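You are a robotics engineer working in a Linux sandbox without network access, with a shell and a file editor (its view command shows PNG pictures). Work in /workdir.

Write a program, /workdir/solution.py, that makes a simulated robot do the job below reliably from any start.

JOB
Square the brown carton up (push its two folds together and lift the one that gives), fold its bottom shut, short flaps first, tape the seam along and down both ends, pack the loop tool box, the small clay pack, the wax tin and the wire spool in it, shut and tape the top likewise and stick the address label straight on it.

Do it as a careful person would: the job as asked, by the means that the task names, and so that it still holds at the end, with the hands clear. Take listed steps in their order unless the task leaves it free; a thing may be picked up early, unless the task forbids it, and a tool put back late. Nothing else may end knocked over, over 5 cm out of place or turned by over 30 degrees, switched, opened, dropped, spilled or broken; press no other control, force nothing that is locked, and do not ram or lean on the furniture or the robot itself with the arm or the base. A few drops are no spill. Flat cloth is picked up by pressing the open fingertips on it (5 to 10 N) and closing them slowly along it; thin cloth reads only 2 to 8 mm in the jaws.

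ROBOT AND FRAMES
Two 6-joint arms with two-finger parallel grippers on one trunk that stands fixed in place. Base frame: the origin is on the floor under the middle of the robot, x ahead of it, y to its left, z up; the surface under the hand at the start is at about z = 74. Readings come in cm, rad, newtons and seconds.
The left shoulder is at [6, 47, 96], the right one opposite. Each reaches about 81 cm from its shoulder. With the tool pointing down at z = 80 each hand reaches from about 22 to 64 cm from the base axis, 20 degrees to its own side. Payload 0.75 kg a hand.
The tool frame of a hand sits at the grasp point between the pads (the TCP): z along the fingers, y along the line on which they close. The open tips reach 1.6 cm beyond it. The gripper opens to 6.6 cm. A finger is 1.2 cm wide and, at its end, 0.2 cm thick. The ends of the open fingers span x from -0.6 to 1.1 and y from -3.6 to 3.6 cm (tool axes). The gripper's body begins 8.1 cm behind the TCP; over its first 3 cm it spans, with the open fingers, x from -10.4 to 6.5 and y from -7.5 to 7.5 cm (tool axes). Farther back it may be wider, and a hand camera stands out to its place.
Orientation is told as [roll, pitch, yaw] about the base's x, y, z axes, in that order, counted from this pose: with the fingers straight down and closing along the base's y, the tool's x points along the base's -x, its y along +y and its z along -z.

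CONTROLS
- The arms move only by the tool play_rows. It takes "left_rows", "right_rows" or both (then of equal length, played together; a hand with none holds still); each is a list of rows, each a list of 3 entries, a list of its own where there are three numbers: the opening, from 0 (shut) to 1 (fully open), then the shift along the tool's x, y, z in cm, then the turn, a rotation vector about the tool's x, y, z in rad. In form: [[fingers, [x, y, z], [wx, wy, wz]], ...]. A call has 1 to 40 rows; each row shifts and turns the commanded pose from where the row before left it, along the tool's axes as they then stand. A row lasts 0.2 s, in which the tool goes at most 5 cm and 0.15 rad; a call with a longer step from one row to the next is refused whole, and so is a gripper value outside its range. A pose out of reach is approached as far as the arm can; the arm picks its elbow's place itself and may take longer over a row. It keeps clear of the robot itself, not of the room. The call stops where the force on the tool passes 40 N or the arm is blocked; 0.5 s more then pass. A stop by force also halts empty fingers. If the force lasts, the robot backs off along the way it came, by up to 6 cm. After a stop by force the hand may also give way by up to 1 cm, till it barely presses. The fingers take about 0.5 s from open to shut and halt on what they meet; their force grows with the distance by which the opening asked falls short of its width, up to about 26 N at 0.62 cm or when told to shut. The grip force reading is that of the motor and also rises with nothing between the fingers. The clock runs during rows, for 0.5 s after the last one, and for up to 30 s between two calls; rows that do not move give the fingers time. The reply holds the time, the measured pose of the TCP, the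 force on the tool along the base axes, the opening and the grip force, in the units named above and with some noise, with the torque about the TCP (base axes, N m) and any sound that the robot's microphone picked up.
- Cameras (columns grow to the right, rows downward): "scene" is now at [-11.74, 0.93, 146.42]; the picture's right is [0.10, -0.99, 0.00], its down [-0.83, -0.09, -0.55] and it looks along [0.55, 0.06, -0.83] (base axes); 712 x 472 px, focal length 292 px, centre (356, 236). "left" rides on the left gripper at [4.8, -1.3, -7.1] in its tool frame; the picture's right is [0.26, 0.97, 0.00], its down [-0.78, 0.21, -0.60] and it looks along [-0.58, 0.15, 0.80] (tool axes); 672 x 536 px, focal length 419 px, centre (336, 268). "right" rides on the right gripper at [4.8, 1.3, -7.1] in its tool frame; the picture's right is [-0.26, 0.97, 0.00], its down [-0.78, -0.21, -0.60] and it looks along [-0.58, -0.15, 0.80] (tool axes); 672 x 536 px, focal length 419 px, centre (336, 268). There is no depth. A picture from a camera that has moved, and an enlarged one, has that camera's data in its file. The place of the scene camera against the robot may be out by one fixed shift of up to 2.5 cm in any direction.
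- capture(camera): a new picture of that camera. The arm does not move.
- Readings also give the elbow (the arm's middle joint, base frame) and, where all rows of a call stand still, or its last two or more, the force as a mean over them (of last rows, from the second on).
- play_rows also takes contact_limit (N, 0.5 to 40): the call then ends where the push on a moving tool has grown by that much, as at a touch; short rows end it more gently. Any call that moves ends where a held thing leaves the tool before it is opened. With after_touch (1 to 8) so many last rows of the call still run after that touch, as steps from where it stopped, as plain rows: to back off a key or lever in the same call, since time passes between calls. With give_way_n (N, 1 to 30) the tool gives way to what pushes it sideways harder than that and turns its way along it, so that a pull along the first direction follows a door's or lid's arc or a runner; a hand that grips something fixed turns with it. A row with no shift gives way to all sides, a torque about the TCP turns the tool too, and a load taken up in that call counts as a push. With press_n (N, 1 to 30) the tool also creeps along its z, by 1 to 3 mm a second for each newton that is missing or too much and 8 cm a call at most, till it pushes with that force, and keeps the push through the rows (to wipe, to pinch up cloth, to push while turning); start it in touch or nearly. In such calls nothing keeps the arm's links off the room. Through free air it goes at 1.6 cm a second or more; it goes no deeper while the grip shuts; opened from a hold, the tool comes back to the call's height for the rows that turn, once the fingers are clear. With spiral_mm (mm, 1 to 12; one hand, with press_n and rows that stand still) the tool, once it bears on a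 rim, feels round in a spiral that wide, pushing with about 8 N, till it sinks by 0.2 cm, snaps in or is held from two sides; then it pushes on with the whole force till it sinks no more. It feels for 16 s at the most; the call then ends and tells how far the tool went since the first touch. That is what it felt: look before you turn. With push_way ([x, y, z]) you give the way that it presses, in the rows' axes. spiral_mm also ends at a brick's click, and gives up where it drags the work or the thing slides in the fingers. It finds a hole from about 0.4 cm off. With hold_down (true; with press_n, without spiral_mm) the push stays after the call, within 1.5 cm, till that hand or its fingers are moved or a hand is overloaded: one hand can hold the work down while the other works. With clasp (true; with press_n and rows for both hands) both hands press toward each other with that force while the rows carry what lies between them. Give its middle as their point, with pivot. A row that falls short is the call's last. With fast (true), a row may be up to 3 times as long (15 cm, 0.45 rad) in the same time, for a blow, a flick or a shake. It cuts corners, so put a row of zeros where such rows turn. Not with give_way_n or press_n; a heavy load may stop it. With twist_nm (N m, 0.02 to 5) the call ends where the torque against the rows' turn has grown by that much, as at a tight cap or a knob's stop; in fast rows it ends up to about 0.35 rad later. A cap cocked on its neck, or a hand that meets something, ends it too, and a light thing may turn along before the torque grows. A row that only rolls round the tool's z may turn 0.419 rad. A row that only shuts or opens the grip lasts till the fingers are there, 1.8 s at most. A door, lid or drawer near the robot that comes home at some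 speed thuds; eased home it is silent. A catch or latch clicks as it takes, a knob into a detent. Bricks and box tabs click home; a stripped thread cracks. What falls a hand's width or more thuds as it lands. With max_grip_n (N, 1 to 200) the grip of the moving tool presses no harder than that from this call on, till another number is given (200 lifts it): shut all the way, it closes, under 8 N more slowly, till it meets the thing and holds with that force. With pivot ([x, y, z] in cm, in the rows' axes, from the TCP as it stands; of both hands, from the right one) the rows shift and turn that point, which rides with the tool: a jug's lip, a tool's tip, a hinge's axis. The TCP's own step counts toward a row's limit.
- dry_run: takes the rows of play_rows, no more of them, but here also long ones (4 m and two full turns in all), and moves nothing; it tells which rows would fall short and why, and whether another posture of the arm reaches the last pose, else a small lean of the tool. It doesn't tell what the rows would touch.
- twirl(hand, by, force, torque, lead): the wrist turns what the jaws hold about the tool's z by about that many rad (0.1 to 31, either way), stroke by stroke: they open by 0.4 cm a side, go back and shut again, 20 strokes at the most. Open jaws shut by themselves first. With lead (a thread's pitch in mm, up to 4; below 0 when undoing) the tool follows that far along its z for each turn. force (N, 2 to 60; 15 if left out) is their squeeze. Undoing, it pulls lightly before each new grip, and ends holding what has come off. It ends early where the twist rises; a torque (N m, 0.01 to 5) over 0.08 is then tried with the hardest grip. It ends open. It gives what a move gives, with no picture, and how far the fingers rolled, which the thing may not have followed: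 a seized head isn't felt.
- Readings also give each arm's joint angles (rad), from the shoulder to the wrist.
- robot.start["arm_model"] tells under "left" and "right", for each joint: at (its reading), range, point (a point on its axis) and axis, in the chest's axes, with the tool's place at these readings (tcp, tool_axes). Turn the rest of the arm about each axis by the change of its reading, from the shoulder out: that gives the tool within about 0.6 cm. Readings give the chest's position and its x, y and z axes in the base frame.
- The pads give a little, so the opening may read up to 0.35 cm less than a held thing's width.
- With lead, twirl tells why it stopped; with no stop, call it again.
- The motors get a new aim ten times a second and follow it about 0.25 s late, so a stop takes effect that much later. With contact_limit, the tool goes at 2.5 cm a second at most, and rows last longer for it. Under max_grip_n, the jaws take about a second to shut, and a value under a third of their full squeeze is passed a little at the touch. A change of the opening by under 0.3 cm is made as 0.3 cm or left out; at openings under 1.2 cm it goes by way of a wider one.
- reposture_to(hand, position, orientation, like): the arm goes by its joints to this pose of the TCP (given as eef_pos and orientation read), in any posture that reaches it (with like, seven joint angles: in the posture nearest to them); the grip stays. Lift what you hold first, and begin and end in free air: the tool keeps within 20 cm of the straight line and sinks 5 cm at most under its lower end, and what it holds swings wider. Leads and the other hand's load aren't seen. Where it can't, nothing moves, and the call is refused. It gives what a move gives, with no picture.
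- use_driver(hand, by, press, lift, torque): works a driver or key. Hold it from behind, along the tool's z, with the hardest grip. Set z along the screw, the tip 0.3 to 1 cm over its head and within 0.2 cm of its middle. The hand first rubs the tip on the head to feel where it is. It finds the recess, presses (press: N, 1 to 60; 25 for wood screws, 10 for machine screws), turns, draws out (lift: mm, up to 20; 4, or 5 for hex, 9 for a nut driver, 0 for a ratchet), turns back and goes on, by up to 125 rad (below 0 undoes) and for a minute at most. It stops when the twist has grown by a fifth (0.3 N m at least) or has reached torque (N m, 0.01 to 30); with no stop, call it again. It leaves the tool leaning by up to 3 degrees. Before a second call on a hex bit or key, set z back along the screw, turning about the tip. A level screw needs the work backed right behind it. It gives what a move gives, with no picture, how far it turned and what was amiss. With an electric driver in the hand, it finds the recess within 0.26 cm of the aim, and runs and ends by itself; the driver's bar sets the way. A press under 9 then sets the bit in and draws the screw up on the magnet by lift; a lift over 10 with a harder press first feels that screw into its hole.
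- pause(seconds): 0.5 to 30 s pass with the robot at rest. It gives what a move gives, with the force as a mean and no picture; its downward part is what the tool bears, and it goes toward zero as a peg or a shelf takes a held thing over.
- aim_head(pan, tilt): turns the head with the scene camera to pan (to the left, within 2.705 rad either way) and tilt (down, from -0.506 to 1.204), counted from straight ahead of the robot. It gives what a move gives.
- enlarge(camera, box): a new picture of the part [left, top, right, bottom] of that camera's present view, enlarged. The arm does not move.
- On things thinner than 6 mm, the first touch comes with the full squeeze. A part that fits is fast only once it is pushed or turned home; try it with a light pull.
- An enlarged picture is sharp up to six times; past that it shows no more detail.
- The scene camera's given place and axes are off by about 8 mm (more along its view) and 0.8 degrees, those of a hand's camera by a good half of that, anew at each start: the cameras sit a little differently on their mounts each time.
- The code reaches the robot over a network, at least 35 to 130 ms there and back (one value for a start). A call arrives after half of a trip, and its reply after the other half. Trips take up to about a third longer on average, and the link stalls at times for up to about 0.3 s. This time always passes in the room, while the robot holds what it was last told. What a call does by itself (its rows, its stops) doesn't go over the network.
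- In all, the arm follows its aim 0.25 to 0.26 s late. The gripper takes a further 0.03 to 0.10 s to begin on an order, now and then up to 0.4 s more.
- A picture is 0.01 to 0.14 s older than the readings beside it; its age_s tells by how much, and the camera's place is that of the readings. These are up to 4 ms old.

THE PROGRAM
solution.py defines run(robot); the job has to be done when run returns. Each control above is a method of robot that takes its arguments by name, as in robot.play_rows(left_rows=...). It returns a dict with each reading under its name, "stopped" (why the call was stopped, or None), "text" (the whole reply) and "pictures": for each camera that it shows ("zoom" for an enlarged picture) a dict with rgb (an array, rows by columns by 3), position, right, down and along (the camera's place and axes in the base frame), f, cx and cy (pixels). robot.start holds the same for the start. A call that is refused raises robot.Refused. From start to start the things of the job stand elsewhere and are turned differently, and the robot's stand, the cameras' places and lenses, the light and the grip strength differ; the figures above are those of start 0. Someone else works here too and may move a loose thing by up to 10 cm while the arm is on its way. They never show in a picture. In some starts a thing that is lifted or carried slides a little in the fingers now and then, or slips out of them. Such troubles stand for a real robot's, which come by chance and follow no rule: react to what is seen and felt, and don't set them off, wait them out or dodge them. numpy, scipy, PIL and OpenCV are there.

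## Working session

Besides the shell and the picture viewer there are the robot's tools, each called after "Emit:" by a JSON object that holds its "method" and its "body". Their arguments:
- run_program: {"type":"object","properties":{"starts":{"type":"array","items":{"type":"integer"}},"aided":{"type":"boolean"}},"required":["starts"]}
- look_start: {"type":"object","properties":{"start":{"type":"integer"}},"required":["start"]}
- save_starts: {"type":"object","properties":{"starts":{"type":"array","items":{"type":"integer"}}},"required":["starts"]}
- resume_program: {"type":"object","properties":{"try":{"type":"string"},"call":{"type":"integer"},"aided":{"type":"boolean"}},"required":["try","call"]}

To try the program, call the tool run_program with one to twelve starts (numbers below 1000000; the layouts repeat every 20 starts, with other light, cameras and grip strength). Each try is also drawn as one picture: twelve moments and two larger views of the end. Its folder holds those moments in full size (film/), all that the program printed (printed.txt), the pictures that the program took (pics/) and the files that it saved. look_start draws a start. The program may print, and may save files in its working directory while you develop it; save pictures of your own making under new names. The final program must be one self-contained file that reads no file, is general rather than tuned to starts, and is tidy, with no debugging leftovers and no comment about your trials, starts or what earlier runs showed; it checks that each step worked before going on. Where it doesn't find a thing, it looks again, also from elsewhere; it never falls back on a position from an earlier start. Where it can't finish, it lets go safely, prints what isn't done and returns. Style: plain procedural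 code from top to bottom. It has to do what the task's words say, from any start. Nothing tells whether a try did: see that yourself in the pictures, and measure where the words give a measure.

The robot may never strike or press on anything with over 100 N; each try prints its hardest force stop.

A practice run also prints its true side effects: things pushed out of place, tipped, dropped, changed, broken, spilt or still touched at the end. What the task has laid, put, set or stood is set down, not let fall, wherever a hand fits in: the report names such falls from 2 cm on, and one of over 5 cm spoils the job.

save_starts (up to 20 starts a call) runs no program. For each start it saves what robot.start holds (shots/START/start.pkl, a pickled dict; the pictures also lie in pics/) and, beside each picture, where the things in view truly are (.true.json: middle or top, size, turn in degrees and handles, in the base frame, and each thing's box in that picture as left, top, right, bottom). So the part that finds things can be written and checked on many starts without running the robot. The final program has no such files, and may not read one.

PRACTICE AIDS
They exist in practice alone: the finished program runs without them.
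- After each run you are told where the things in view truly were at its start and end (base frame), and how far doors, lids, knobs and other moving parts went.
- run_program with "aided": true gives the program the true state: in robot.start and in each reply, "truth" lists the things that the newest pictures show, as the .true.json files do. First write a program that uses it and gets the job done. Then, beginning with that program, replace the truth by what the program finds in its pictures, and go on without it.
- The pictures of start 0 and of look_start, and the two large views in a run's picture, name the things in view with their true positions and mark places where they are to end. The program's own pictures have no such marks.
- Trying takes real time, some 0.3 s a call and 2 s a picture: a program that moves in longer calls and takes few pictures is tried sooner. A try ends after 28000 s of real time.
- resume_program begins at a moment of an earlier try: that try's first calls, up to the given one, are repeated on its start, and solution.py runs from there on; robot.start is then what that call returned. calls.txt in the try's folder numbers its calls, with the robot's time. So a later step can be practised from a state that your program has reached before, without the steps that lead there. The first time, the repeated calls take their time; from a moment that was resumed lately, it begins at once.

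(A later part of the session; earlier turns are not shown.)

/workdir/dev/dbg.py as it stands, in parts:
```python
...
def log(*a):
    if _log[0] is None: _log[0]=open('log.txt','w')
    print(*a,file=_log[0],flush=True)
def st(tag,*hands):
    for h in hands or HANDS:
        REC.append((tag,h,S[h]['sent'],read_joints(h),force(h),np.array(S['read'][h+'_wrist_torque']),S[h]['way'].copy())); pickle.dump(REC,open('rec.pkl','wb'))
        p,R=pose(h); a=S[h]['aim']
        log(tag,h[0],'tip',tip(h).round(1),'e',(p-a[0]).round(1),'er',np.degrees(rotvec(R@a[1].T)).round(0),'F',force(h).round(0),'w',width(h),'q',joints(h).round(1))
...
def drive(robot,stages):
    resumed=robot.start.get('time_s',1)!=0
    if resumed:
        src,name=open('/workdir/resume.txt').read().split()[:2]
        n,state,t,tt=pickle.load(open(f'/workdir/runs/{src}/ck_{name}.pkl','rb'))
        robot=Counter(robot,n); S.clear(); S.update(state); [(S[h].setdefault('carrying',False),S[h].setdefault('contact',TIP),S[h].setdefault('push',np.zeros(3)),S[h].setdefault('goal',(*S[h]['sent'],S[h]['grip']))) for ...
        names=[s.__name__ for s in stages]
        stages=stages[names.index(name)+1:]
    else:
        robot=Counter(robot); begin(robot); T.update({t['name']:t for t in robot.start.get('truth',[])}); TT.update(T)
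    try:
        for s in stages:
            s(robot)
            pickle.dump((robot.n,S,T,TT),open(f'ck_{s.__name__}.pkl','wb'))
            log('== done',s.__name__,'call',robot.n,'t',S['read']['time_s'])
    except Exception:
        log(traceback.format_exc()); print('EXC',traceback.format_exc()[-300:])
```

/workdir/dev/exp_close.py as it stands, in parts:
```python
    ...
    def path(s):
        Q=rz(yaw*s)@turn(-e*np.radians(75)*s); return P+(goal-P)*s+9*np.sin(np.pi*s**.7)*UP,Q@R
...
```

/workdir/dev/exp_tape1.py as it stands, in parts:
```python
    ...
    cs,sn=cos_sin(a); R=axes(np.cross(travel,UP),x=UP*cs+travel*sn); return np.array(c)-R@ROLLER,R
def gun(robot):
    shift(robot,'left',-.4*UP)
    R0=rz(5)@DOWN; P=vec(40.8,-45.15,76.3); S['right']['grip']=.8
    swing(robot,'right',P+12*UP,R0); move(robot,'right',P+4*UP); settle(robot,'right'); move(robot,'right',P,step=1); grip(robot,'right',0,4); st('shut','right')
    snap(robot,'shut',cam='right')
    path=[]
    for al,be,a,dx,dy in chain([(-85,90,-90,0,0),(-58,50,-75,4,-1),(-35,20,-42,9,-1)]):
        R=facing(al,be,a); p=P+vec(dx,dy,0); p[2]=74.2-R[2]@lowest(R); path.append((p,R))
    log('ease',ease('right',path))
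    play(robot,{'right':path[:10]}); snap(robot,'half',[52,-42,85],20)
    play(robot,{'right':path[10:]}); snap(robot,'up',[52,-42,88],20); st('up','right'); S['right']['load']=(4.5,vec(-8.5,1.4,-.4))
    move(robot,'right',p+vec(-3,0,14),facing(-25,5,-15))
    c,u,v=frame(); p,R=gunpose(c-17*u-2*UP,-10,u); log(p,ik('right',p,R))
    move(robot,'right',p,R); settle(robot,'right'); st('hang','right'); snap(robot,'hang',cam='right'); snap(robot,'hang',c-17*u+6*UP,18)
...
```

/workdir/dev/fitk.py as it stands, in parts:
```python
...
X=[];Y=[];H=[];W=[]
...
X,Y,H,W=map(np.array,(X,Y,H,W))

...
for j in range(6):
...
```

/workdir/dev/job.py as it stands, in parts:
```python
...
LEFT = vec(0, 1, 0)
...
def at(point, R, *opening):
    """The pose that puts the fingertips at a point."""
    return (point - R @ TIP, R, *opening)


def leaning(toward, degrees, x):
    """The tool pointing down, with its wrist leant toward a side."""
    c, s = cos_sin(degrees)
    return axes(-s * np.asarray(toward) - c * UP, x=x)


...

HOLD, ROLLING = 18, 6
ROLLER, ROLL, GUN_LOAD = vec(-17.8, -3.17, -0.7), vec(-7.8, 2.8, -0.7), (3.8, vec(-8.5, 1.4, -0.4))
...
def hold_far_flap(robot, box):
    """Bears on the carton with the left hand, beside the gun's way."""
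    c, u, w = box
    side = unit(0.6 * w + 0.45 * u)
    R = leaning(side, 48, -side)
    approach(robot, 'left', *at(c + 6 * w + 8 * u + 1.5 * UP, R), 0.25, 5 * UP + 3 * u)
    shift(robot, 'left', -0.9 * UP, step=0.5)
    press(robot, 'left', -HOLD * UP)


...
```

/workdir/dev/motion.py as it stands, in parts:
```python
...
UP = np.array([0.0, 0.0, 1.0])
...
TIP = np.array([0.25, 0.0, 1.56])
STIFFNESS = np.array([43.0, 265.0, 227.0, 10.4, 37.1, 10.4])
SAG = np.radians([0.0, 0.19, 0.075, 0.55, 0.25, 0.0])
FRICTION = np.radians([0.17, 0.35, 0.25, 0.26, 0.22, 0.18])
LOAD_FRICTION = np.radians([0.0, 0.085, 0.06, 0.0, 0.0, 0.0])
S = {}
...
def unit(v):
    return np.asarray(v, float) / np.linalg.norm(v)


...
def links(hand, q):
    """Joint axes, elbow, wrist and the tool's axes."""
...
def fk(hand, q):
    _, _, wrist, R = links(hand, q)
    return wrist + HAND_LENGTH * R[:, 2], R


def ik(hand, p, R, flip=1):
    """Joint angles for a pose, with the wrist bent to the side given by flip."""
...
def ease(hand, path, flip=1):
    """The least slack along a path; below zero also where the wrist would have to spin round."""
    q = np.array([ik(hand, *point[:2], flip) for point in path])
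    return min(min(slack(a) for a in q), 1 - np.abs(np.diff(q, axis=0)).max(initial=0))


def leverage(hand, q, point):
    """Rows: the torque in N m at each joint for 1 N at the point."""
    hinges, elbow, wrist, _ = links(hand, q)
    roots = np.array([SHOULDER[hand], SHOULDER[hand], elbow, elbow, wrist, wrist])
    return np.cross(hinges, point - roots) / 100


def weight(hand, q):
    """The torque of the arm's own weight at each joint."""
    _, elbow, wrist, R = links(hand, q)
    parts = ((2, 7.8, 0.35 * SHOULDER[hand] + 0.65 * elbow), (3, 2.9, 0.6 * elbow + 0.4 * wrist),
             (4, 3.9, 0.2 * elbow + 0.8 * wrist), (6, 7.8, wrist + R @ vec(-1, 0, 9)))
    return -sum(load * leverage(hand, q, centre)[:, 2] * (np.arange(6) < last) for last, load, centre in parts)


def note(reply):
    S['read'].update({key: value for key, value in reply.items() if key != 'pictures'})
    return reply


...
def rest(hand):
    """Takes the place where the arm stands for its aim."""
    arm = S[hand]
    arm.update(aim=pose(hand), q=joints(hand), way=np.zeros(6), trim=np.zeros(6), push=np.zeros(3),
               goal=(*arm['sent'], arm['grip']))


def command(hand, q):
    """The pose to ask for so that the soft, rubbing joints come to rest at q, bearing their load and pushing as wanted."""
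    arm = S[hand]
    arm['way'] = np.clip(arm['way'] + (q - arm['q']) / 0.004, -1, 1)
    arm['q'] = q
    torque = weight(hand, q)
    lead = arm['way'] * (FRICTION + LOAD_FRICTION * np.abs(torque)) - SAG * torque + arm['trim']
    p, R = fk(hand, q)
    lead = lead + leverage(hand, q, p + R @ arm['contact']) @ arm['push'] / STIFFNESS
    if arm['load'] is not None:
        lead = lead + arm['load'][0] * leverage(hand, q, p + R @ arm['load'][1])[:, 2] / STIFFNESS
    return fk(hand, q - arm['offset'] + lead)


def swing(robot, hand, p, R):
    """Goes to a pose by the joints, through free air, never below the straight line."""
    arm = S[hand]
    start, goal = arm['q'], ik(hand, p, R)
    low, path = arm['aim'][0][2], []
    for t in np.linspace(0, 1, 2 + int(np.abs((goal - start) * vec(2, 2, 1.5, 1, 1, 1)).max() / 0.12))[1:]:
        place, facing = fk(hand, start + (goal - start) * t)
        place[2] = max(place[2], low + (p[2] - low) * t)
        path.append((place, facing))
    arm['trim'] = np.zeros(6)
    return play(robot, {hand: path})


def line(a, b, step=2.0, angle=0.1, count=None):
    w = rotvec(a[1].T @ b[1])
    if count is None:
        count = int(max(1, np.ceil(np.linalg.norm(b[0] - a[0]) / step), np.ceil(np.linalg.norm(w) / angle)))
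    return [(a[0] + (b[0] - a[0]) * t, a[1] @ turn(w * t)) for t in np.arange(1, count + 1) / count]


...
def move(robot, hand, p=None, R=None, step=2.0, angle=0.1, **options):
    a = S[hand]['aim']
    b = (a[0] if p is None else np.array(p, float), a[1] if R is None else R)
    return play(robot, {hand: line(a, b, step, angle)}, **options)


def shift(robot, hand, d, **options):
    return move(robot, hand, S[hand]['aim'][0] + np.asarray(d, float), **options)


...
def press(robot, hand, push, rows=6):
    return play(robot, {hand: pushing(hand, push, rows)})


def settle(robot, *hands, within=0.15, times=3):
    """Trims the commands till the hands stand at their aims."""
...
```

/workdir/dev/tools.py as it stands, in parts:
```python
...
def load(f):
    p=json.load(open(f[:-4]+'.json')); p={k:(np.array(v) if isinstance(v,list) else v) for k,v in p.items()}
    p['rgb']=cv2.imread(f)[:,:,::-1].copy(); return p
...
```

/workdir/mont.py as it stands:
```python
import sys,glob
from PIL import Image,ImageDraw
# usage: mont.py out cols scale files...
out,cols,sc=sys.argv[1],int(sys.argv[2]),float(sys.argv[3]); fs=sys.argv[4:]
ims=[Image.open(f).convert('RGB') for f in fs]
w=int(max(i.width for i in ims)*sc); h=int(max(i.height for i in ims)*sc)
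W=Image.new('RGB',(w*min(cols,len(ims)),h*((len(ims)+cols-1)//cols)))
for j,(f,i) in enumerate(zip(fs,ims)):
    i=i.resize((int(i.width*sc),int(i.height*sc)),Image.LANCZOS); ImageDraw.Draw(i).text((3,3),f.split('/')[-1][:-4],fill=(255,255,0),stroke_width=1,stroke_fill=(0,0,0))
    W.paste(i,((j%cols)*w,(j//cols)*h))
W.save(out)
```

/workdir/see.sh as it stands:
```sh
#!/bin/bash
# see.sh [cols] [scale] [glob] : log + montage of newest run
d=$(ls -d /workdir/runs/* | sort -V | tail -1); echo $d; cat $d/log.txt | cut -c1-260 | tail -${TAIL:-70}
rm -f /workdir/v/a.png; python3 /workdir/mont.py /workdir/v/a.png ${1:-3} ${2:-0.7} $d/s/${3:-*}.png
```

View /workdir/v/b.png

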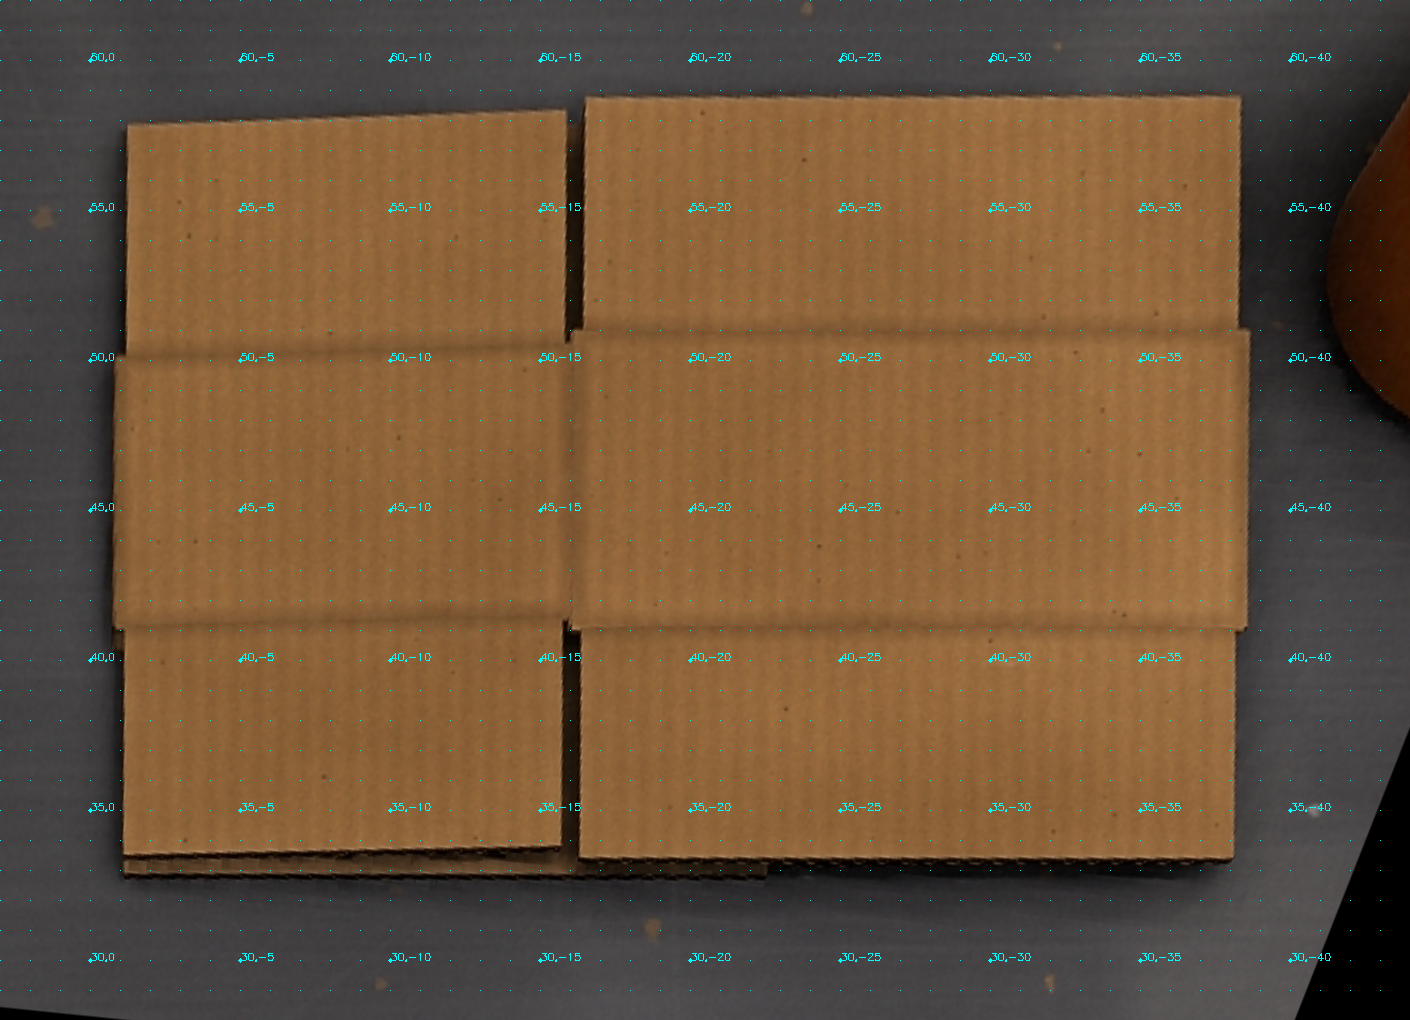

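```bash
cd /workdir && python3 - <<'E'
s=open('dev/fitk.py').read()
s=s.replace("import matplotlib; matplotlib.use('Agg'); import matplotlib.pyplot as plt\n","")
s=s[:s.index('fig,ax')]+'''
im=np.full((760,1200,3),255,np.uint8)
for j in range(6):
    ox,oy=(j%3)*400+200,(j//3)*380+190; sx=180/np.abs(X[:,j]).max(); sy=170/np.abs(Y[:,j]).max()
    cv2.line(im,(ox-190,oy),(ox+190,oy),(200,200,200)); cv2.line(im,(ox,oy-180),(ox,oy+180),(200,200,200))
    m=np.abs(X[:,j]).max(); cv2.line(im,(int(ox-m*sx),int(oy+m*STIFFNESS[j]*sy)),(int(ox+m*sx),int(oy-m*STIFFNESS[j]*sy)),(0,180,0))
    for x,y,h in zip(X[:,j],Y[:,j],H): cv2.circle(im,(int(ox+x*sx),int(oy-y*sy)),2,(0,0,255) if h else (255,0,0),-1)
    k=np.polyfit(X[:,j],Y[:,j],1); r=np.std(Y[:,j]-np.polyval(k,X[:,j]))
    cv2.putText(im,f'j{j} k={k[0]:.1f} r={r:.2f} xmax={m:.3f} ymax={170/sy:.1f}',(ox-190,oy-170),0,.5,(0,0,0))
cv2.imwrite('v/b.png',im)
'''
open('dev/fitk.py','w').write(s)
E
python3 dev/fitk.py
```

```text
(no output)
```

View /workdir/v/b.png

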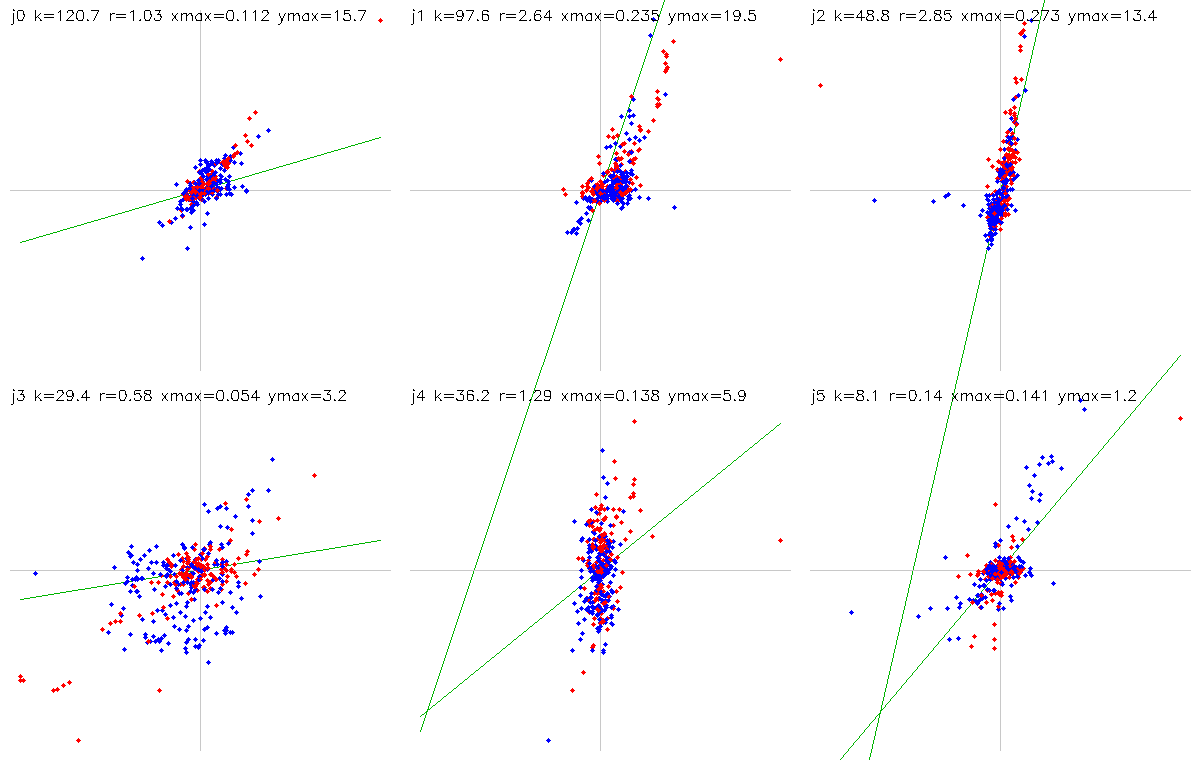

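```bash
cd /workdir && cp solution.py dev/exp_tape2.py && cat > solution.py <<'E'
import sys; sys.path.insert(0,'/workdir/dev')
from dbg import *
import job; from job import *
def calib(robot): pass
def drag(robot): pass
def stiff(robot):
    for P,side,a in ((vec(25,-36,74),LEFT,0),(vec(25,-36,74),-LEFT,35),(vec(52,-20,74),-LEFT,35),(vec(52,-20,74),vec(-1,0,0),35),(vec(25,-36,74),LEFT,30),(vec(54,-8,74),unit([-1,-1,0]),20)):
        R=leaning(side,a,-side if a else vec(-1,0,0)); p,R=at(P,R)
        if ease('right',[(p,R)])<0: log('skip',P,side); continue
        S['right']['grip']=0; swing(robot,'right',p+12*UP,R); move(robot,'right',p+1*UP); settle(robot,'right'); st('free','right')
        move(robot,'right',p,step=.5)
        for d in ([0,0,-.5],[0,0,-1],[.6,0,-1],[-.6,0,-1],[0,.9,-1],[0,-.9,-1],[0,0,-1.4],[0,0,-.6]):
            why=move(robot,'right',p+d,step=.3); note(robot.pause(seconds=.5)); st(d,'right')
            if why: break
        move(robot,'right',p+12*UP)
def run(robot): drive(robot,[calib,drag,stiff])
E
echo "016_start6 drag" > resume.txt
```

```text
(no output)
```

Emit:
{"method": "resume_program", "body": {"try": "016_start6", "call": 77, "aided": true}}

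```text
start 6: the program ran to its end; ended at 249 s after 96 calls; force stops 4, the hardest at 66 N; side effects: none; picture: runs/065_start6/film.png
truly, at the start (base frame, cm): brown carton middle [43.0, -10.7, 74.2], turned -80.0 degrees; loop tool box middle [42.2, 18.3, 75.2], turned 100.0 degrees; brown carton inside top [38.9, -11.4, 81.8], turned -80.0 degrees; small clay pack middle [31.9, 14.1, 75.6], turned -54.0 degrees; wax tin middle [39.5, 36.2, 75.3], turned -137.0 degrees; wire spool middle [30.4, 30.6, 75.7], turned 36.0 degrees; address label middle [55.0, 20.1, 81.5], turned -83.0 degrees; brown carton left bottom flap middle [34.3, -8.7, 74.8], turned to 0.0 degrees (shut 90.0, open 0.0); lid middle [41.0, 47.5, 84.6], turned -90.0 degrees; brown carton front bottom flap middle [34.5, -12.2, 74.2], turned to 0.0 degrees (shut 90.0, open 0.0); brown carton left wall middle [42.4, -7.2, 74.8], turned to 2.0 degrees (shut 90.0, open 0.0); brown carton left top flap middle [50.5, -5.8, 74.8], turned to 0.0 degrees (shut 90.0, open 0.0); brown carton front top flap middle [51.5, -9.2, 74.2], turned to 0.0 degrees (shut 90.0, open 0.0); shellac tub middle [41.0, 47.5, 79.4], turned -90.0 degrees; brown carton back bottom flap middle [37.1, -27.0, 75.1], turned to 0.0 degrees (shut 90.0, open 0.0); brown carton back wall middle [45.6, -25.5, 75.1], turned to 178.0 degrees (shut 90.0, open 0.0)
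truly, at the end (base frame, cm): brown carton middle [35.6, -4.6, 74.2], turned -86.0 degrees; loop tool box middle [42.2, 18.3, 75.2], turned 100.0 degrees; brown carton inside top [31.4, -4.9, 81.8], turned -86.0 degrees; small clay pack middle [31.9, 14.1, 75.6], turned -54.0 degrees; wax tin middle [39.5, 36.2, 75.3], turned -137.0 degrees; wire spool middle [30.4, 30.6, 75.7], turned 36.0 degrees; address label middle [55.0, 20.1, 81.5], turned -83.0 degrees; brown carton front top flap middle [44.2, -4.0, 74.2], turned to 0.0 degrees (shut 90.0, open 0.0); brown carton back top flap middle [45.2, -19.0, 75.1], turned to 0.5 degrees (shut 90.0, open 0.0); brown carton left top flap middle [43.6, -0.5, 74.8], turned to 0.0 degrees (shut 90.0, open 0.0); brown carton left wall middle [35.3, -1.1, 74.8], turned to 2.0 degrees (shut 90.0, open 0.0); brown carton back wall middle [36.6, -19.6, 75.1], turned to 178.0 degrees (shut 90.0, open 0.0); leaflet middle [78.8, -9.5, 87.3], turned -85.0 degrees; brown carton front bottom flap middle [27.0, -5.2, 74.2], turned to 0.0 degrees (shut 90.0, open 0.0); brown carton left bottom flap middle [27.1, -1.7, 74.8], turned to 0.0 degrees (shut 90.0, open 0.0); brown carton back bottom flap middle [28.0, -20.2, 75.1], turned to 0.0 degrees (shut 90.0, open 0.0)
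truly, parts that move: brown carton left bottom flap turns from 90 (shut) to 0 (open) degrees: 0 at the start, 0 to 0 on the way, 0 at the end; brown carton front bottom flap turns from 90 (shut) to 0 (open) degrees: 0 at the start, 0 to 0 on the way, 0 at the end; brown carton left wall turns from 90 (shut) to 0 (open) degrees: 2 at the start, 2 to 2 on the way, 2 at the end; brown carton left top flap turns from 90 (shut) to 0 (open) degrees: 0 at the start, 0 to 0 on the way, 0 at the end; brown carton front top flap turns from 90 (shut) to 0 (open) degrees: 0 at the start, 0 to 0 on the way, 0 at the end; brown carton back bottom flap turns from 90 (shut) to 0 (open) degrees: 0 at the start, 0 to 0 on the way, 0 at the end; brown carton back wall turns from 90 (shut) to 0 (open) degrees: 178 at the start, 178 to 178 on the way, 178 at the end; brown carton back top flap turns from 90 (shut) to 0 (open) degrees: 0 at the start, 0 to 0.5 on the way, 0.5 at the end
```

```bash
cd /workdir && TAIL=120 ./see.sh 4 0.5 | cut -c1-110
```

```text
/workdir/runs/065_start6
free r tip [ 25.2 -35.9  75. ] e [ 0.2  0.  -0. ] er [ 0. -0. -0.] F [ 1.  2. -4.] w 0.0 q [ 0.5  0.2  2.6 -0.
[0, 0, -0.5] r tip [ 25.4 -36.1  74. ] e [ 0.4 -0.1  0.5] er [ 0. -1.  0.] F [-7. -7. 30.] w 0.0 q [ 0.5  0.2 
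  [86] STOP stopped in row 2 (right hand): the force on the tool passed its limit at 66 N (the readings are fr
[0, 0, -1] r tip [ 25.2 -36.2  74.1] e [-0.2 -0.2  0. ] er [ 0.  2. -1.] F [-3. -1.  0.] w 0.0 q [ 0.5  0.2  2
  [90] STOP stopped in row 6 (right hand): the force on the tool passed its limit at 59 N (the readings are fr
free r tip [ 25.4 -36.4  76.4] e [0. 0. 0.] er [0. 0. 0.] F [  0. -10.  22.] w 0.0 q [-0.1  0.3  2.7  1.2  0.7
  [91] STOP stopped in row 3 (right hand): the force on the tool passed its limit at 56 N (the readings are fr
  [92] STOP stopped in row 4 (right hand): the force on the tool passed its limit at 53 N (the readings are fr
[0, 0, -0.5] r tip [ 25.5 -36.5  76.4] e [-0. -0. -0.] er [-0.  0. -0.] F [ 1. -7. 20.] w 0.0 q [-0.1  0.3  2.
free r tip [ 51.9 -20.1  75.1] e [-0.1 -0.1  0.1] er [-0.  0.  0.] F [ 2. -0.  4.] w 0.0 q [0.3 0.8 1.5 0.8 0.
[0, 0, -0.5] r tip [ 52.4 -19.9  74.5] e [0.4 0.1 0.9] er [ 0. -1. -0.] F [-3. -3. 12.] w 0.0 q [0.3 0.8 1.5 0
[0, 0, -1] r tip [ 52.6 -19.8  74.4] e [0.6 0.2 1.4] er [ 1. -1. -0.] F [-8. -6. 18.] w 0.07 q [0.3 0.8 1.5 0.
[0.6, 0, -1] r tip [ 52.7 -19.8  74.4] e [0.1 0.2 1.3] er [ 1. -0.  1.] F [-17.  -9.  22.] w 0.1 q [0.3 0.8 1.
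[-0.6, 0, -1] r tip [ 52.5 -19.9  74.4] e [1.  0.1 1.3] er [ 1. -1. -1.] F [12.  2.  5.] w 0.0 q [0.3 0.8 1.5 
[0, 0.9, -1] r tip [ 52.7 -19.7  74.4] e [ 0.7 -0.6  1.4] er [ 0. -1. -0.] F [-15. -15.  24.] w 0.15 q [0.3 0.
[0, -0.9, -1] r tip [ 52.4 -19.9  74.4] e [0.3 0.9 1.4] er [ 1. -1.  0.] F [9. 6. 3.] w 0.0 q [0.3 0.8 1.5 0.9
[0, 0, -1.4] r tip [ 52.5 -20.   74.4] e [0.5 0.  1.8] er [ 1. -1.  0.] F [-20. -12.  27.] w 0.1 q [0.3 0.8 1.
[0, 0, -0.6] r tip [ 52.4 -20.   74.4] e [0.4 0.  1. ] er [ 1. -1.  0.] F [ 8. -1.  4.] w 0.02 q [0.3 0.8 1.5 
free r tip [ 52.  -20.1  74.8] e [-0.  -0.1 -0.2] er [-0. -0.  0.] F [ 5.  4. -4.] w 0.0 q [ 0.7  0.7  1.8 -1.
[0, 0, -0.5] r tip [ 52.3 -19.7  74.4] e [0.3 0.3 0.9] er [ 0. -1.  0.] F [-7. -6. 11.] w 0.07 q [ 0.7  0.7  1
[0, 0, -1] r tip [ 52.4 -19.6  74.4] e [0.4 0.4 1.4] er [ 0. -1.  0.] F [-14.  -9.  18.] w 0.1 q [ 0.7  0.7  1
[0.6, 0, -1] r tip [ 52.8 -19.3  74.4] e [0.2 0.7 1.4] er [ 1. -1.  0.] F [-14.  -6.  16.] w 0.07 q [ 0.7  0.7
[-0.6, 0, -1] r tip [ 52.4 -19.6  74.4] e [0.9 0.4 1.4] er [ 0. -2.  0.] F [9. 4. 2.] w 0.0 q [ 0.7  0.7  1.8 
[0, 0.9, -1] r tip [ 52.5 -19.1  74.4] e [0.5 0.  1.4] er [ 0. -1. -1.] F [-12. -10.  16.] w 0.0 q [ 0.7  0.7 
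[0, -0.9, -1] r tip [ 52.3 -19.7  74.4] e [0.2 1.1 1.4] er [ 1. -2.  1.] F [5. 6. 2.] w 0.0 q [ 0.7  0.7  1.8 
[0, 0, -1.4] r tip [ 52.4 -19.7  74.4] e [0.4 0.3 1.8] er [ 0. -2. -0.] F [-16. -10.  21.] w 0.1 q [ 0.7  0.7 
[0, 0, -0.6] r tip [ 52.3 -19.7  74.4] e [0.3 0.3 0.9] er [ 0. -1. -0.] F [4. 2. 0.] w 0.02 q [ 0.7  0.7  1.7 
  [143] TEXT ["right hand out of reach, approached as far as the arm can: row 6 (row 6: the arm would meet the
free r tip [ 25.2 -35.8  76.6] e [0. 0. 0.] er [0. 0. 0.] F [-1. -1.  4.] w 0.0 q [ 0.9  0.3  2.3 -0.4  0.9 -0
  [145] TEXT ["right hand out of reach, approached as far as the arm can: row 2 (row 2: the arm would meet the
  [147] TEXT ["right hand out of reach, approached as far as the arm can: row 2 (row 2: the arm would meet the
[0, 0, -0.5] r tip [ 25.2 -35.7  76.6] e [0. 0. 0.] er [0. 0. 0.] F [2. 1. 5.] w 0.0 q [ 0.9  0.3  2.3 -0.4  0
free r tip [54.  -8.1 74.7] e [-0.  -0.1 -0.3] er [ 0.  0. -0.] F [ 4.  3. -3.] w 0.0 q [0.7 0.9 1.1 0.1 0.7 3
[0, 0, -0.5] r tip [54.1 -7.9 74.3] e [0.1 0.1 0.8] er [ 1. -0.  0.] F [-9. -6. 10.] w 0.0 q [0.7 0.9 1.1 0.1 
[0, 0, -1] r tip [54.2 -7.9 74.3] e [0.2 0.1 1.3] er [ 1. -1. -0.] F [-14. -11.  15.] w 0.0 q [0.7 0.9 1.1 0.1
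[0.6, 0, -1] r tip [54.7 -7.5 74.3] e [0.1 0.4 1.3] er [ 1. -1. -0.] F [-14. -10.  12.] w 0.0 q [0.7 1.  1.1 0
[-0.6, 0, -1] r tip [54.1 -7.9 74.3] e [0.7 0.1 1.3] er [ 1. -1. -0.] F [10.  6.  1.] w 0.0 q [0.7 0.9 1.1 0.1
[0, 0.9, -1] r tip [54.6 -7.4 74.3] e [ 0.6 -0.3  1.3] er [ 0. -1. -0.] F [-13. -12.  12.] w 0.0 q [0.7 1.  1.
[0, -0.9, -1] r tip [54.2 -8.1 74.3] e [0.1 0.8 1.2] er [ 1. -1.  0.] F [6. 8. 1.] w 0.03 q [0.7 0.9 1.2 0.1 0
[0, 0, -1.4] r tip [54.4 -7.9 74.4] e [0.4 0.1 1.7] er [ 1. -1.  0.] F [-16. -13.  16.] w 0.02 q [0.7 0.9 1.1 
[0, 0, -0.6] r tip [54.3 -7.8 74.3] e [0.3 0.2 0.9] er [ 0. -1.  0.] F [ 1.  0. -1.] w 0.0 q [0.7 0.9 1.1 0.1 
== done stiff call 173 t 248.7Traceback (most recent call last):
  File "/workdir/mont.py", line 5, in <module>
    ims=[Image.open(f).convert('RGB') for f in fs]
         ~~~~~~~~~~^^^
    fp = builtins.open(filename, "rb")
FileNotFoundError: [Errno 2] No such file or directory: '/workdir/runs/065_start6/s/*.png'
```

```bash
cd /workdir && python3 - <<'E'
import pickle,sys
sys.path.insert(0,'dev')
from motion import *
np.set_printoptions(precision=2,suppress=True,linewidth=200)
X=[];Y=[]
for tag,h,sent,q,F,Tq,way in pickle.load(open('runs/065_start6/rec.pkl','rb')):
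    qc=ik(h,*sent); e=qc-q
    p,R=fk(h,q); hinges=links(h,q)[0]
    tau=-(leverage(h,q,p)@F+hinges@Tq)
    if p[0]>40: print(str(tag).ljust(15),(e*100).round(1),tau.round(1),weight(h,q).round(1)); X.append(e);Y.append(tau)
E
```

```text
free            [ 0.1  1.   0.7  0.2 -0.1  0.2] [ 0.6  2.4  1.6 -0.5  0.3 -0. ] [-0.   7.9  2.8 -0.3 -0.1 -0. ]
[0, 0, -0.5]    [ 0.1  2.6 -0.6  0.2 -0.3  0.4] [ 0.6  5.   1.4 -0.5 -1.1 -0. ] [-0.   7.9  2.8 -0.3 -0.1 -0. ]
[0, 0, -1]      [ 0.1  3.2 -0.4  0.4 -0.7  0.2] [ 0.7  7.6  1.3 -0.5 -2.  -0. ] [-0.   7.9  2.8 -0.3 -0.1 -0. ]
[0.6, 0, -1]    [-0.2  3.4 -0.9 -0.2 -1.5  0.8] [ 0.   7.8 -1.1 -0.1 -3.7 -0.1] [-0.   8.   2.8 -0.3 -0.1 -0. ]
[-0.6, 0, -1]   [ 0.5 -0.9  1.9 -0.7  0.1 -0.1] [ 2.4  4.9  5.6 -1.3  1.9  0. ] [-0.   7.9  2.8 -0.3 -0.1 -0. ]
[0, 0.9, -1]    [ 1.5  3.9 -1.4  0.4 -0.1  1.3] [ 3.2  8.5 -0.7  0.5 -3.1 -0. ] [-0.   7.9  2.8 -0.3 -0.1 -0. ]
[0, -0.9, -1]   [-2.  -0.2  0.7 -1.7  1.   0.6] [-0.7  3.8  4.6 -1.5  1.3  0. ] [-0.   7.9  2.8 -0.3 -0.1 -0. ]
[0, 0, -1.4]    [ 0.4  4.2 -0.8  0.8 -1.8  0.2] [ 0.7  9.3 -1.3  0.  -4.3 -0.1] [-0.   7.9  2.8 -0.3 -0.1 -0. ]
[0, 0, -0.6]    [ 0.3 -1.   0.1 -1.   0.1  1.8] [ 2.2  3.7  3.7 -0.7  1.1  0. ] [-0.   7.9  2.8 -0.3 -0.1 -0. ]
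free            [-0.2 -3.8 -0.7  3.9  0.9 -2.9] [-0.4 -1.   1.3  0.1  0.9 -0. ] [-0.   7.2  2.5  0.2 -0.   0. ]
[0, 0, -0.5]    [-0.4  1.5 -1.5  3.1  0.  -2.2] [ 1.2  3.8 -0.7  0.  -1.4 -0. ] [-0.   7.3  2.5  0.2 -0.1  0. ]
[0, 0, -1]      [-0.5  2.6 -1.8  2.  -0.5 -1.1] [ 0.7  5.6 -1.8 -0.2 -2.  -0. ] [-0.   7.3  2.5  0.2 -0.1  0. ]
[0.6, 0, -1]    [-1.9  2.5 -1.9  4.  -0.5 -3.8] [-0.7  4.9 -1.7 -0.3 -1.5  0. ] [-0.   7.4  2.6  0.2 -0.   0. ]
[-0.6, 0, -1]   [ 0.2 -1.7  1.1  3.2 -0.3 -1.1] [ 0.4  3.1  4.5  0.8  0.7 -0. ] [-0.   7.3  2.5  0.2 -0.1  0. ]
[0, 0.9, -1]    [-0.2  2.5 -1.9  3.2 -0.7 -2.7] [ 1.4  5.1 -1.7 -0.1 -2.1  0. ] [-0.   7.4  2.6  0.2 -0.1  0. ]
[0, -0.9, -1]   [-2.5 -1.2 -0.1  4.7 -0.  -3.7] [-1.6  2.6  3.7  0.5  1.1 -0. ] [-0.   7.2  2.5  0.1 -0.1  0. ]
[0, 0, -1.4]    [-0.9  3.5 -2.2  3.7 -0.9 -3.2] [ 0.6  7.  -1.7 -0.1 -2.4  0.1] [-0.   7.3  2.5  0.2 -0.1  0. ]
[0, 0, -0.6]    [-0.7 -1.9 -0.9  4.5 -0.1 -3.8] [ 0.2  0.8  1.6  0.3  0.2 -0. ] [-0.   7.3  2.5  0.2 -0.1  0. ]
free            [-0.2 -5.7  0.8  0.3 -0.3 -0.3] [ 0.1 -0.6  1.  -0.   1.  -0. ] [-0.   8.8  3.3 -0.   0.1 -0. ]
[0, 0, -0.5]    [-0.2  0.1 -0.4  0.  -0.7  0. ] [-0.3  3.4 -0.7 -0.1 -1.6  0. ] [-0.   8.8  3.3 -0.   0.1 -0. ]
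[0, 0, -1]      [-0.   0.9 -0.4 -0.1 -1.6  0.1] [-0.1  5.2 -1.1  0.  -2.5  0. ] [-0.   8.8  3.3 -0.   0.1 -0. ]
[0.6, 0, -1]    [-0.7  0.8 -0.7  0.1 -0.6 -0.6] [-0.8  3.7 -1.8 -0.1 -2.5 -0. ] [-0.   8.9  3.4 -0.1  0.1 -0. ]
[-0.6, 0, -1]   [ 1.1 -3.4  1.2 -0.7  0.1  1.3] [ 0.9  3.   4.3  0.   2.3 -0. ] [-0.   8.8  3.3 -0.   0.1 -0. ]
[0, 0.9, -1]    [ 1.2  0.7 -0.7 -0.2 -0.8  0.9] [ 0.7  3.5 -2.   0.1 -2.7 -0. ] [-0.   8.9  3.4 -0.   0.1 -0. ]
[0, -0.9, -1]   [-1.1 -3.6  1.6  0.  -0.3 -0.3] [-1.8  2.4  3.5 -0.5  1.8 -0. ] [-0.   8.7  3.3 -0.   0.1 -0. ]
[0, 0, -1.4]    [ 0.6  1.8 -1.2 -0.3 -0.3  0.8] [ 0.3  5.4 -1.6  0.1 -2.9  0. ] [-0.   8.8  3.3 -0.   0.1 -0. ]
[0, 0, -0.6]    [ 0.2 -3.9  0.2  0.5 -0.1 -0.1] [ 0.2 -0.4  0.2  0.   0.3  0. ] [-0.   8.8  3.3 -0.   0.1 -0. ]
```

```bash
cd /workdir && python3 - <<'E'
s=open('dev/motion.py').read()
s=s.replace("STIFFNESS = np.array([43.0, 265.0, 227.0, 10.4, 37.1, 10.4])","STIFFNESS = np.array([140.0, 290.0, 450.0, 65.0, 180.0, 20.0])")
a=s.index("    arm['way'] = np.clip(arm['way'] + (q - arm['q'])"); b=s.index("def swing")
s=s[:a]+'''    p, R = fk(hand, q)
    strain = leverage(hand, q, p + R @ arm['contact']) @ arm['push'] / STIFFNESS
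    if arm['load'] is not None:
        strain += arm['load'][0] * leverage(hand, q, p + R @ arm['load'][1])[:, 2] / STIFFNESS
    arm.update(way=np.clip(arm['way'] + (q - arm['q'] + strain - arm['strain']) / 0.004, -1, 1), q=q, strain=strain)
    torque = weight(hand, q)
    lead = arm['way'] * (FRICTION + LOAD_FRICTION * np.abs(torque)) - SAG * torque + strain + arm['trim']
    return fk(hand, q - arm['offset'] + lead)


'''+s[b:]
s=s.replace("push=np.zeros(3),\n               goal=","push=np.zeros(3), strain=np.zeros(6),\n               goal=")
open('dev/motion.py','w').write(s)
s=open('dev/dbg.py').read()
s=s.replace("S[h].setdefault('contact',TIP),","S[h].setdefault('contact',TIP),S[h].setdefault('strain',np.zeros(6)),")
open('dev/dbg.py','w').write(s)
s=open('dev/job.py').read()
s=s.replace("HOLD, ROLLING = 18, 6","HOLD = 12")
s=s.replace("c + 6 * w + 8 * u + 1.5 * UP, R), 0.25, 5 * UP + 3 * u)\n    shift(robot, 'left', -0.9 * UP, step=0.5)","c + 5.5 * w + 7.5 * u + 1.8 * UP, R), 0.25, 5 * UP + 3 * u)\n    shift(robot, 'left', -1.0 * UP, step=0.5)")
open('dev/job.py','w').write(s)
s=open('dev/exp_tape2.py').read()
s=s.replace("F=6\n","F=4\n").replace("(0,0,-15,0,F),(3,0,10,0,F),(9,0,15,0,F)","(0,0,-15,0,F),(3,0,10,0,5),(9,0,15,0,5)").replace("(9,0,15,0,F),(18,0,25,0,F)","(9,0,15,0,5),(18,0,25,0,5)")
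s=s.replace("def gun(robot):\n","def gun(robot):\n    press(robot,'left',-HOLD*UP)\n")
open('solution.py','w').write(s)
E
echo "064_start6 longs" > resume.txt
```

```text
(no output)
```

Emit:
{"method": "resume_program", "body": {"try": "064_start6", "call": 247, "aided": true}}

```text
start 6: the program ran to its end; ended at 436 s after 41 calls; force stops 0; side effects: kit carton back bottom is still touched; kit gun is still touched; picture: runs/066_start6/film.png
truly, at the start (base frame, cm): brown carton middle [43.0, -10.7, 74.2], turned -80.0 degrees; loop tool box middle [42.2, 18.3, 75.2], turned 100.0 degrees; brown carton inside top [38.9, -11.4, 81.8], turned -80.0 degrees; small clay pack middle [31.9, 14.1, 75.6], turned -54.0 degrees; wax tin middle [39.5, 36.2, 75.3], turned -137.0 degrees; wire spool middle [30.4, 30.6, 75.7], turned 36.0 degrees; address label middle [55.0, 20.1, 81.5], turned -83.0 degrees; brown carton left bottom flap middle [34.3, -8.7, 74.8], turned to 0.0 degrees (shut 90.0, open 0.0); lid middle [41.0, 47.5, 84.6], turned -90.0 degrees; brown carton front bottom flap middle [34.5, -12.2, 74.2], turned to 0.0 degrees (shut 90.0, open 0.0); brown carton left wall middle [42.4, -7.2, 74.8], turned to 2.0 degrees (shut 90.0, open 0.0); brown carton left top flap middle [50.5, -5.8, 74.8], turned to 0.0 degrees (shut 90.0, open 0.0); brown carton front top flap middle [51.5, -9.2, 74.2], turned to 0.0 degrees (shut 90.0, open 0.0); shellac tub middle [41.0, 47.5, 79.4], turned -90.0 degrees; brown carton back bottom flap middle [37.1, -27.0, 75.1], turned to 0.0 degrees (shut 90.0, open 0.0); brown carton back wall middle [45.6, -25.5, 75.1], turned to 178.0 degrees (shut 90.0, open 0.0)
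truly, at the end (base frame, cm): brown carton middle [24.7, -3.1, 86.4], turned -79.0 degrees; loop tool box middle [42.2, 18.4, 75.2], turned 100.0 degrees; brown carton inside top [32.2, -1.6, 90.6], turned -79.0 degrees; small clay pack middle [32.0, 16.1, 75.6], turned -51.0 degrees; wax tin middle [39.5, 36.2, 75.3], turned -137.0 degrees; wire spool middle [30.4, 30.6, 75.7], turned 36.0 degrees; address label middle [55.0, 20.1, 81.5], turned -83.0 degrees; brown carton back bottom flap middle [36.1, -0.9, 91.1], turned to 91.0 degrees (shut 90.0, open 0.0); brown carton back wall middle [39.8, -0.2, 86.3], turned to 90.4 degrees (shut 90.0, open 0.0); red tape gun middle [30.6, 8.0, 103.2], turned -77.0 degrees; brown carton right bottom flap middle [33.7, -8.9, 90.0], turned to 101.3 degrees (shut 90.0, open 0.0); brown carton left bottom flap middle [30.8, 5.7, 90.1], turned to 99.7 degrees (shut 90.0, open 0.0); brown carton front bottom flap middle [27.6, -2.5, 93.6], turned to 50.1 degrees (shut 90.0, open 0.0); brown carton right wall middle [34.4, -12.6, 86.4], turned to 89.6 degrees (shut 90.0, open 0.0); brown carton left wall middle [30.1, 9.4, 86.4], turned to 89.6 degrees (shut 90.0, open 0.0); brown carton right top flap middle [34.3, -12.6, 78.1], turned to 0.3 degrees (shut 90.0, open 0.0)
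truly, parts that move: brown carton left bottom flap turns from 90 (shut) to 0 (open) degrees: 0 at the start, 0 to 109 on the way, 99.7 at the end; brown carton front bottom flap turns from 90 (shut) to 0 (open) degrees: 0 at the start, -11.9 to 90.6 on the way, 50.1 at the end; brown carton left wall turns from 90 (shut) to 0 (open) degrees: 2 at the start, 2 to 89.8 on the way, 89.6 at the end; brown carton left top flap turns from 90 (shut) to 0 (open) degrees: 0 at the start, 0 to 0.4 on the way, 0.4 at the end; brown carton front top flap turns from 90 (shut) to 0 (open) degrees: 0 at the start, 0 to 2.4 on the way, 1.1 at the end; brown carton back bottom flap turns from 90 (shut) to 0 (open) degrees: 0 at the start, -11.2 to 91 on the way, 91 at the end; brown carton back wall turns from 90 (shut) to 0 (open) degrees: 178 at the start, 90.2 to 178 on the way, 90.4 at the end; brown carton right bottom flap turns from 90 (shut) to 0 (open) degrees: 109.4 at the start, 96.8 to 109.4 on the way, 101.3 at the end
```

```bash
cd /workdir && TAIL=120 ./see.sh 4 0.5 | cut -c1-115
```

```text
/workdir/runs/066_start6
frame [ 33.74 -10.11  91.2 ] 9.743641287037162
ready r tip [ 40.4 -36.2  99.6] e [-0.1 -0.1  0.1] er [ 0. -0.  0.] F [ 1. -1.  1.] w 2.18 q [ 0.5 -0.1  2.8 -2.8  
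   roller -3.3 -0.0 -5.4 [-0.06, 0.15, 0.08] 90 [25.2, -11.7, 86.4]
ready bb=88 fb=88 lb=100 rb=97 bt=1 lt=0 bw=92 lw=88 ([32.7, -10.4, 90.6], -80.0)
[-0.01  0.01  0.01 -0.01  0.   -0.  ]
== done gun call 259 t 396.0
(0, -5.5, -32, -90, 0) r tip [ 40.1 -34.6  99.5] e [-0.1 -0.3 -0. ] er [-1. -0. -0.] F [-3. -7. -1.] w 2.18 q [ 0.6
(0, -5.5, -32, -90, 0) l tip [32.8 -4.  92. ] e [0.2 0.2 0.2] er [ 0. -0. -0.] F [0. 3. 6.] w 4.32 q [1.  0.4 1.7 0
   roller -1.8 -0.1 -5.7 [-0.42, 0.13, 0.09] 90 [25.2, -11.7, 86.4]
(0, -5.5, -32, -90, 0) bb=88 fb=88 lb=100 rb=97 bt=1 lt=0 bw=92 lw=88 ([32.7, -10.4, 90.6], -80.0)
(0, -5.5, -32, -90, 4) r tip [ 40.  -34.1  99.6] e [-0.1  0.1  0.1] er [ 0. -1.  0.] F [-3. -3. -2.] w 2.19 q [ 0.6
(0, -5.5, -32, -90, 4) l tip [32.8 -4.2 92.3] e [ 0.2 -0.   0.5] er [-0. -0. -0.] F [-2.  4.  4.] w 4.33 q [1.  0.4
   roller -1.2 -0.1 -5.5 [-0.33, 0.09, -0.1] 90 [25.1, -11.3, 86.4]
(0, -5.5, -32, -90, 4) bb=84 fb=84 lb=100 rb=97 ft=1 lt=0 bw=92 lw=88 ([32.7, -9.8, 90.6], -79.0)
(0, 0, -32, -90, 4) r tip [ 40.  -33.8 104.6] e [-0.2  0.4 -0.4] er [0. 0. 1.] F [  1.   0. -11.] w 2.19 q [ 0.6 -0
(0, 0, -32, -90, 4) l tip [32.7 -4.4 92.4] e [ 0.1 -0.2  0.6] er [-1. -0. -1.] F [-1.  3.  5.] w 4.33 q [1.  0.4 1.
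   roller -0.9 -0.3 -0.4 [-0.36, -0.25, -0.07] 90 [25.2, -11.1, 86.4]
(0, 0, -32, -90, 4) bb=83 fb=84 lb=100 rb=97 ft=1 lt=0 bw=93 lw=87 ([32.8, -9.7, 90.6], -79.0)
(0, 0, -15, 0, 4) r tip [ 39.  -28.8 108.9] e [-0.2 -0.2 -0.4] er [-1. -0. -0.] F [-2. -5. -3.] w 2.19 q [ 0.9 -0.4
(0, 0, -15, 0, 4) l tip [32.9 -4.3 92.4] e [ 0.3 -0.1  0.6] er [-1. -1. -1.] F [ 2. -2.  7.] w 4.33 q [1.  0.4 1.7 
   roller -0.6 -0.2 0.7 [0.01, 0.06, 0.13] 90 [25.2, -11.1, 86.4]
(0, 0, -15, 0, 4) bb=83 fb=84 lb=100 rb=97 bt=1 lt=0 bw=93 lw=87 ([32.8, -9.7, 90.6], -79.0)
(3, 0, 10, 0, 5) r tip [ 37.7 -18.7 110.6] e [ 0.3 -0.7 -0.4] er [-2. -1. -1.] F [-1. -9. -4.] w 2.19 q [ 1.2 -0.1 
(3, 0, 10, 0, 5) l tip [32.9 -4.2 92.3] e [ 0.3 -0.   0.5] er [-1. -1. -1.] F [ 1. -1.  6.] w 4.33 q [1.  0.4 1.7 0
   roller 1.5 0.3 0.9 [-0.51, 0.03, 0.17] 90 [25.0, -10.1, 86.4]
(3, 0, 10, 0, 5) bb=84 fb=85 lb=100 rb=97 bt=1 lt=0 bw=90 lw=90 ([32.5, -8.7, 90.6], -79.0)
(9, 0, 15, 0, 5) r tip [ 36.5 -11.1 110.6] e [ 0.4 -0.6 -0.4] er [-2. -0. -1.] F [-0. -8. -4.] w 2.19 q [ 1.3  0.1 
(9, 0, 15, 0, 5) l tip [32.8 -4.2 92.3] e [0.2 0.  0.4] er [-0. -1. -1.] F [ 1. -2.  6.] w 4.33 q [1.  0.4 1.7 0.8 
   roller 7.7 0.4 1.0 [-0.29, -0.05, 0.17] 90 [23.8, -3.9, 86.4]
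(9, 0, 15, 0, 5) bb=84 fb=85 lb=100 rb=97 bt=1 bw=90 lw=90 rw=90 ([31.3, -2.4, 90.6], -79.0)
== done tape1 call 271 t 410.3
side l tip [37.6 -1.8 91.8] e [-0.2  0.  -0.2] er [-0.  0. -0.] F [ 6. -6. 19.] w 1.63 q [0.7 0.9 0.8 0.8 1.5 1.4]
   roller 8.4 0.2 0.9 [0.07, 0.08, 0.03] 90 [23.6, -3.3, 86.4]
side bb=91 fb=53 lb=100 rb=97 bt=1 bw=90 lw=90 rw=90 ([31.2, -1.8, 90.6], -79.0)
== done side call 280 t 423.1
(18, 0, 25, 0, 5) r tip [ 34.4   1.3 110.5] e [ 0.4 -0.2  0.1] er [-1. -1. -1.] F [-0. -8. -2.] w 2.18 q [ 1.4  0.4
(18, 0, 25, 0, 5) l tip [37.6 -1.7 91.8] e [-0.3  0.1 -0.2] er [-0.  0. -0.] F [ 5. -4. 19.] w 1.63 q [0.7 0.9 0.8 
   roller 17.5 0.6 1.4 [-0.04, 0.05, 0.12] 90 [23.6, -3.3, 86.4]
(18, 0, 25, 0, 5) bb=91 fb=50 lb=100 rb=97 bt=1 bw=90 lw=90 rw=90 ([31.2, -1.8, 90.6], -79.0)
(22.7, 0, 38, 0, 4) r tip [ 33.2   9.8 108.9] e [ 0.6 -0.2  0.1] er [ 0. -1. -1.] F [ -0. -10.  -2.] w 2.18 q [ 1.5
(22.7, 0, 38, 0, 4) l tip [37.6 -1.7 91.7] e [-0.3  0.1 -0.3] er [-0.  0. -0.] F [ 4. -3. 19.] w 1.63 q [0.7 0.9 0.
   roller 22.4 0.7 1.3 [0.0, 0.04, 0.12] 90 [23.6, -3.3, 86.4]
(22.7, 0, 38, 0, 4) bb=91 fb=50 lb=100 rb=97 bt=1 bw=90 lw=90 rw=90 ([31.2, -1.8, 90.6], -79.0)
(22.7, 0, 44, 90, 4) r tip [ 33.   12.4 107.5] e [ 0.9 -0.4  0.9] er [-2. -2. -1.] F [ -2. -12.  -3.] w 2.18 q [ 1.
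(22.7, 0, 44, 90, 4) l tip [37.9 -1.2 91.8] e [ 0.1  0.5 -0.2] er [ 0.  0. -0.] F [-5.  4. 15.] w 1.63 q [0.7 0.9 0
   roller 22.8 1.1 1.4 [0.05, 0.16, 0.15] 90 [23.6, -3.3, 86.4]
(22.7, 0, 44, 90, 4) bb=91 fb=50 lb=100 rb=97 bt=1 bw=90 lw=90 rw=90 ([31.2, -1.8, 90.6], -79.0)
(22.7, -5, 46, 90, 4) r tip [ 32.6  13.  103.8] e [ 0.6 -0.4  2.6] er [-6. -4. -1.] F [-1. -1.  8.] w 2.41 q [ 1.5 
(22.7, -5, 46, 90, 4) l tip [38.  -1.2 91.6] e [ 0.1  0.6 -0.4] er [ 1.  0. -0.] F [-3.  3. 15.] w 1.63 q [0.7 0.9 
   roller 21.9 1.2 -1.1 [-1.15, 0.05, -0.05] 90 [24.7, -3.1, 86.4]
(22.7, -5, 46, 90, 4) bb=91 fb=50 lb=100 rb=101 bt=9 bw=90 lw=90 rw=90 ([32.2, -1.6, 90.6], -79.0)
== done tape2 call 288 t 435.6
```

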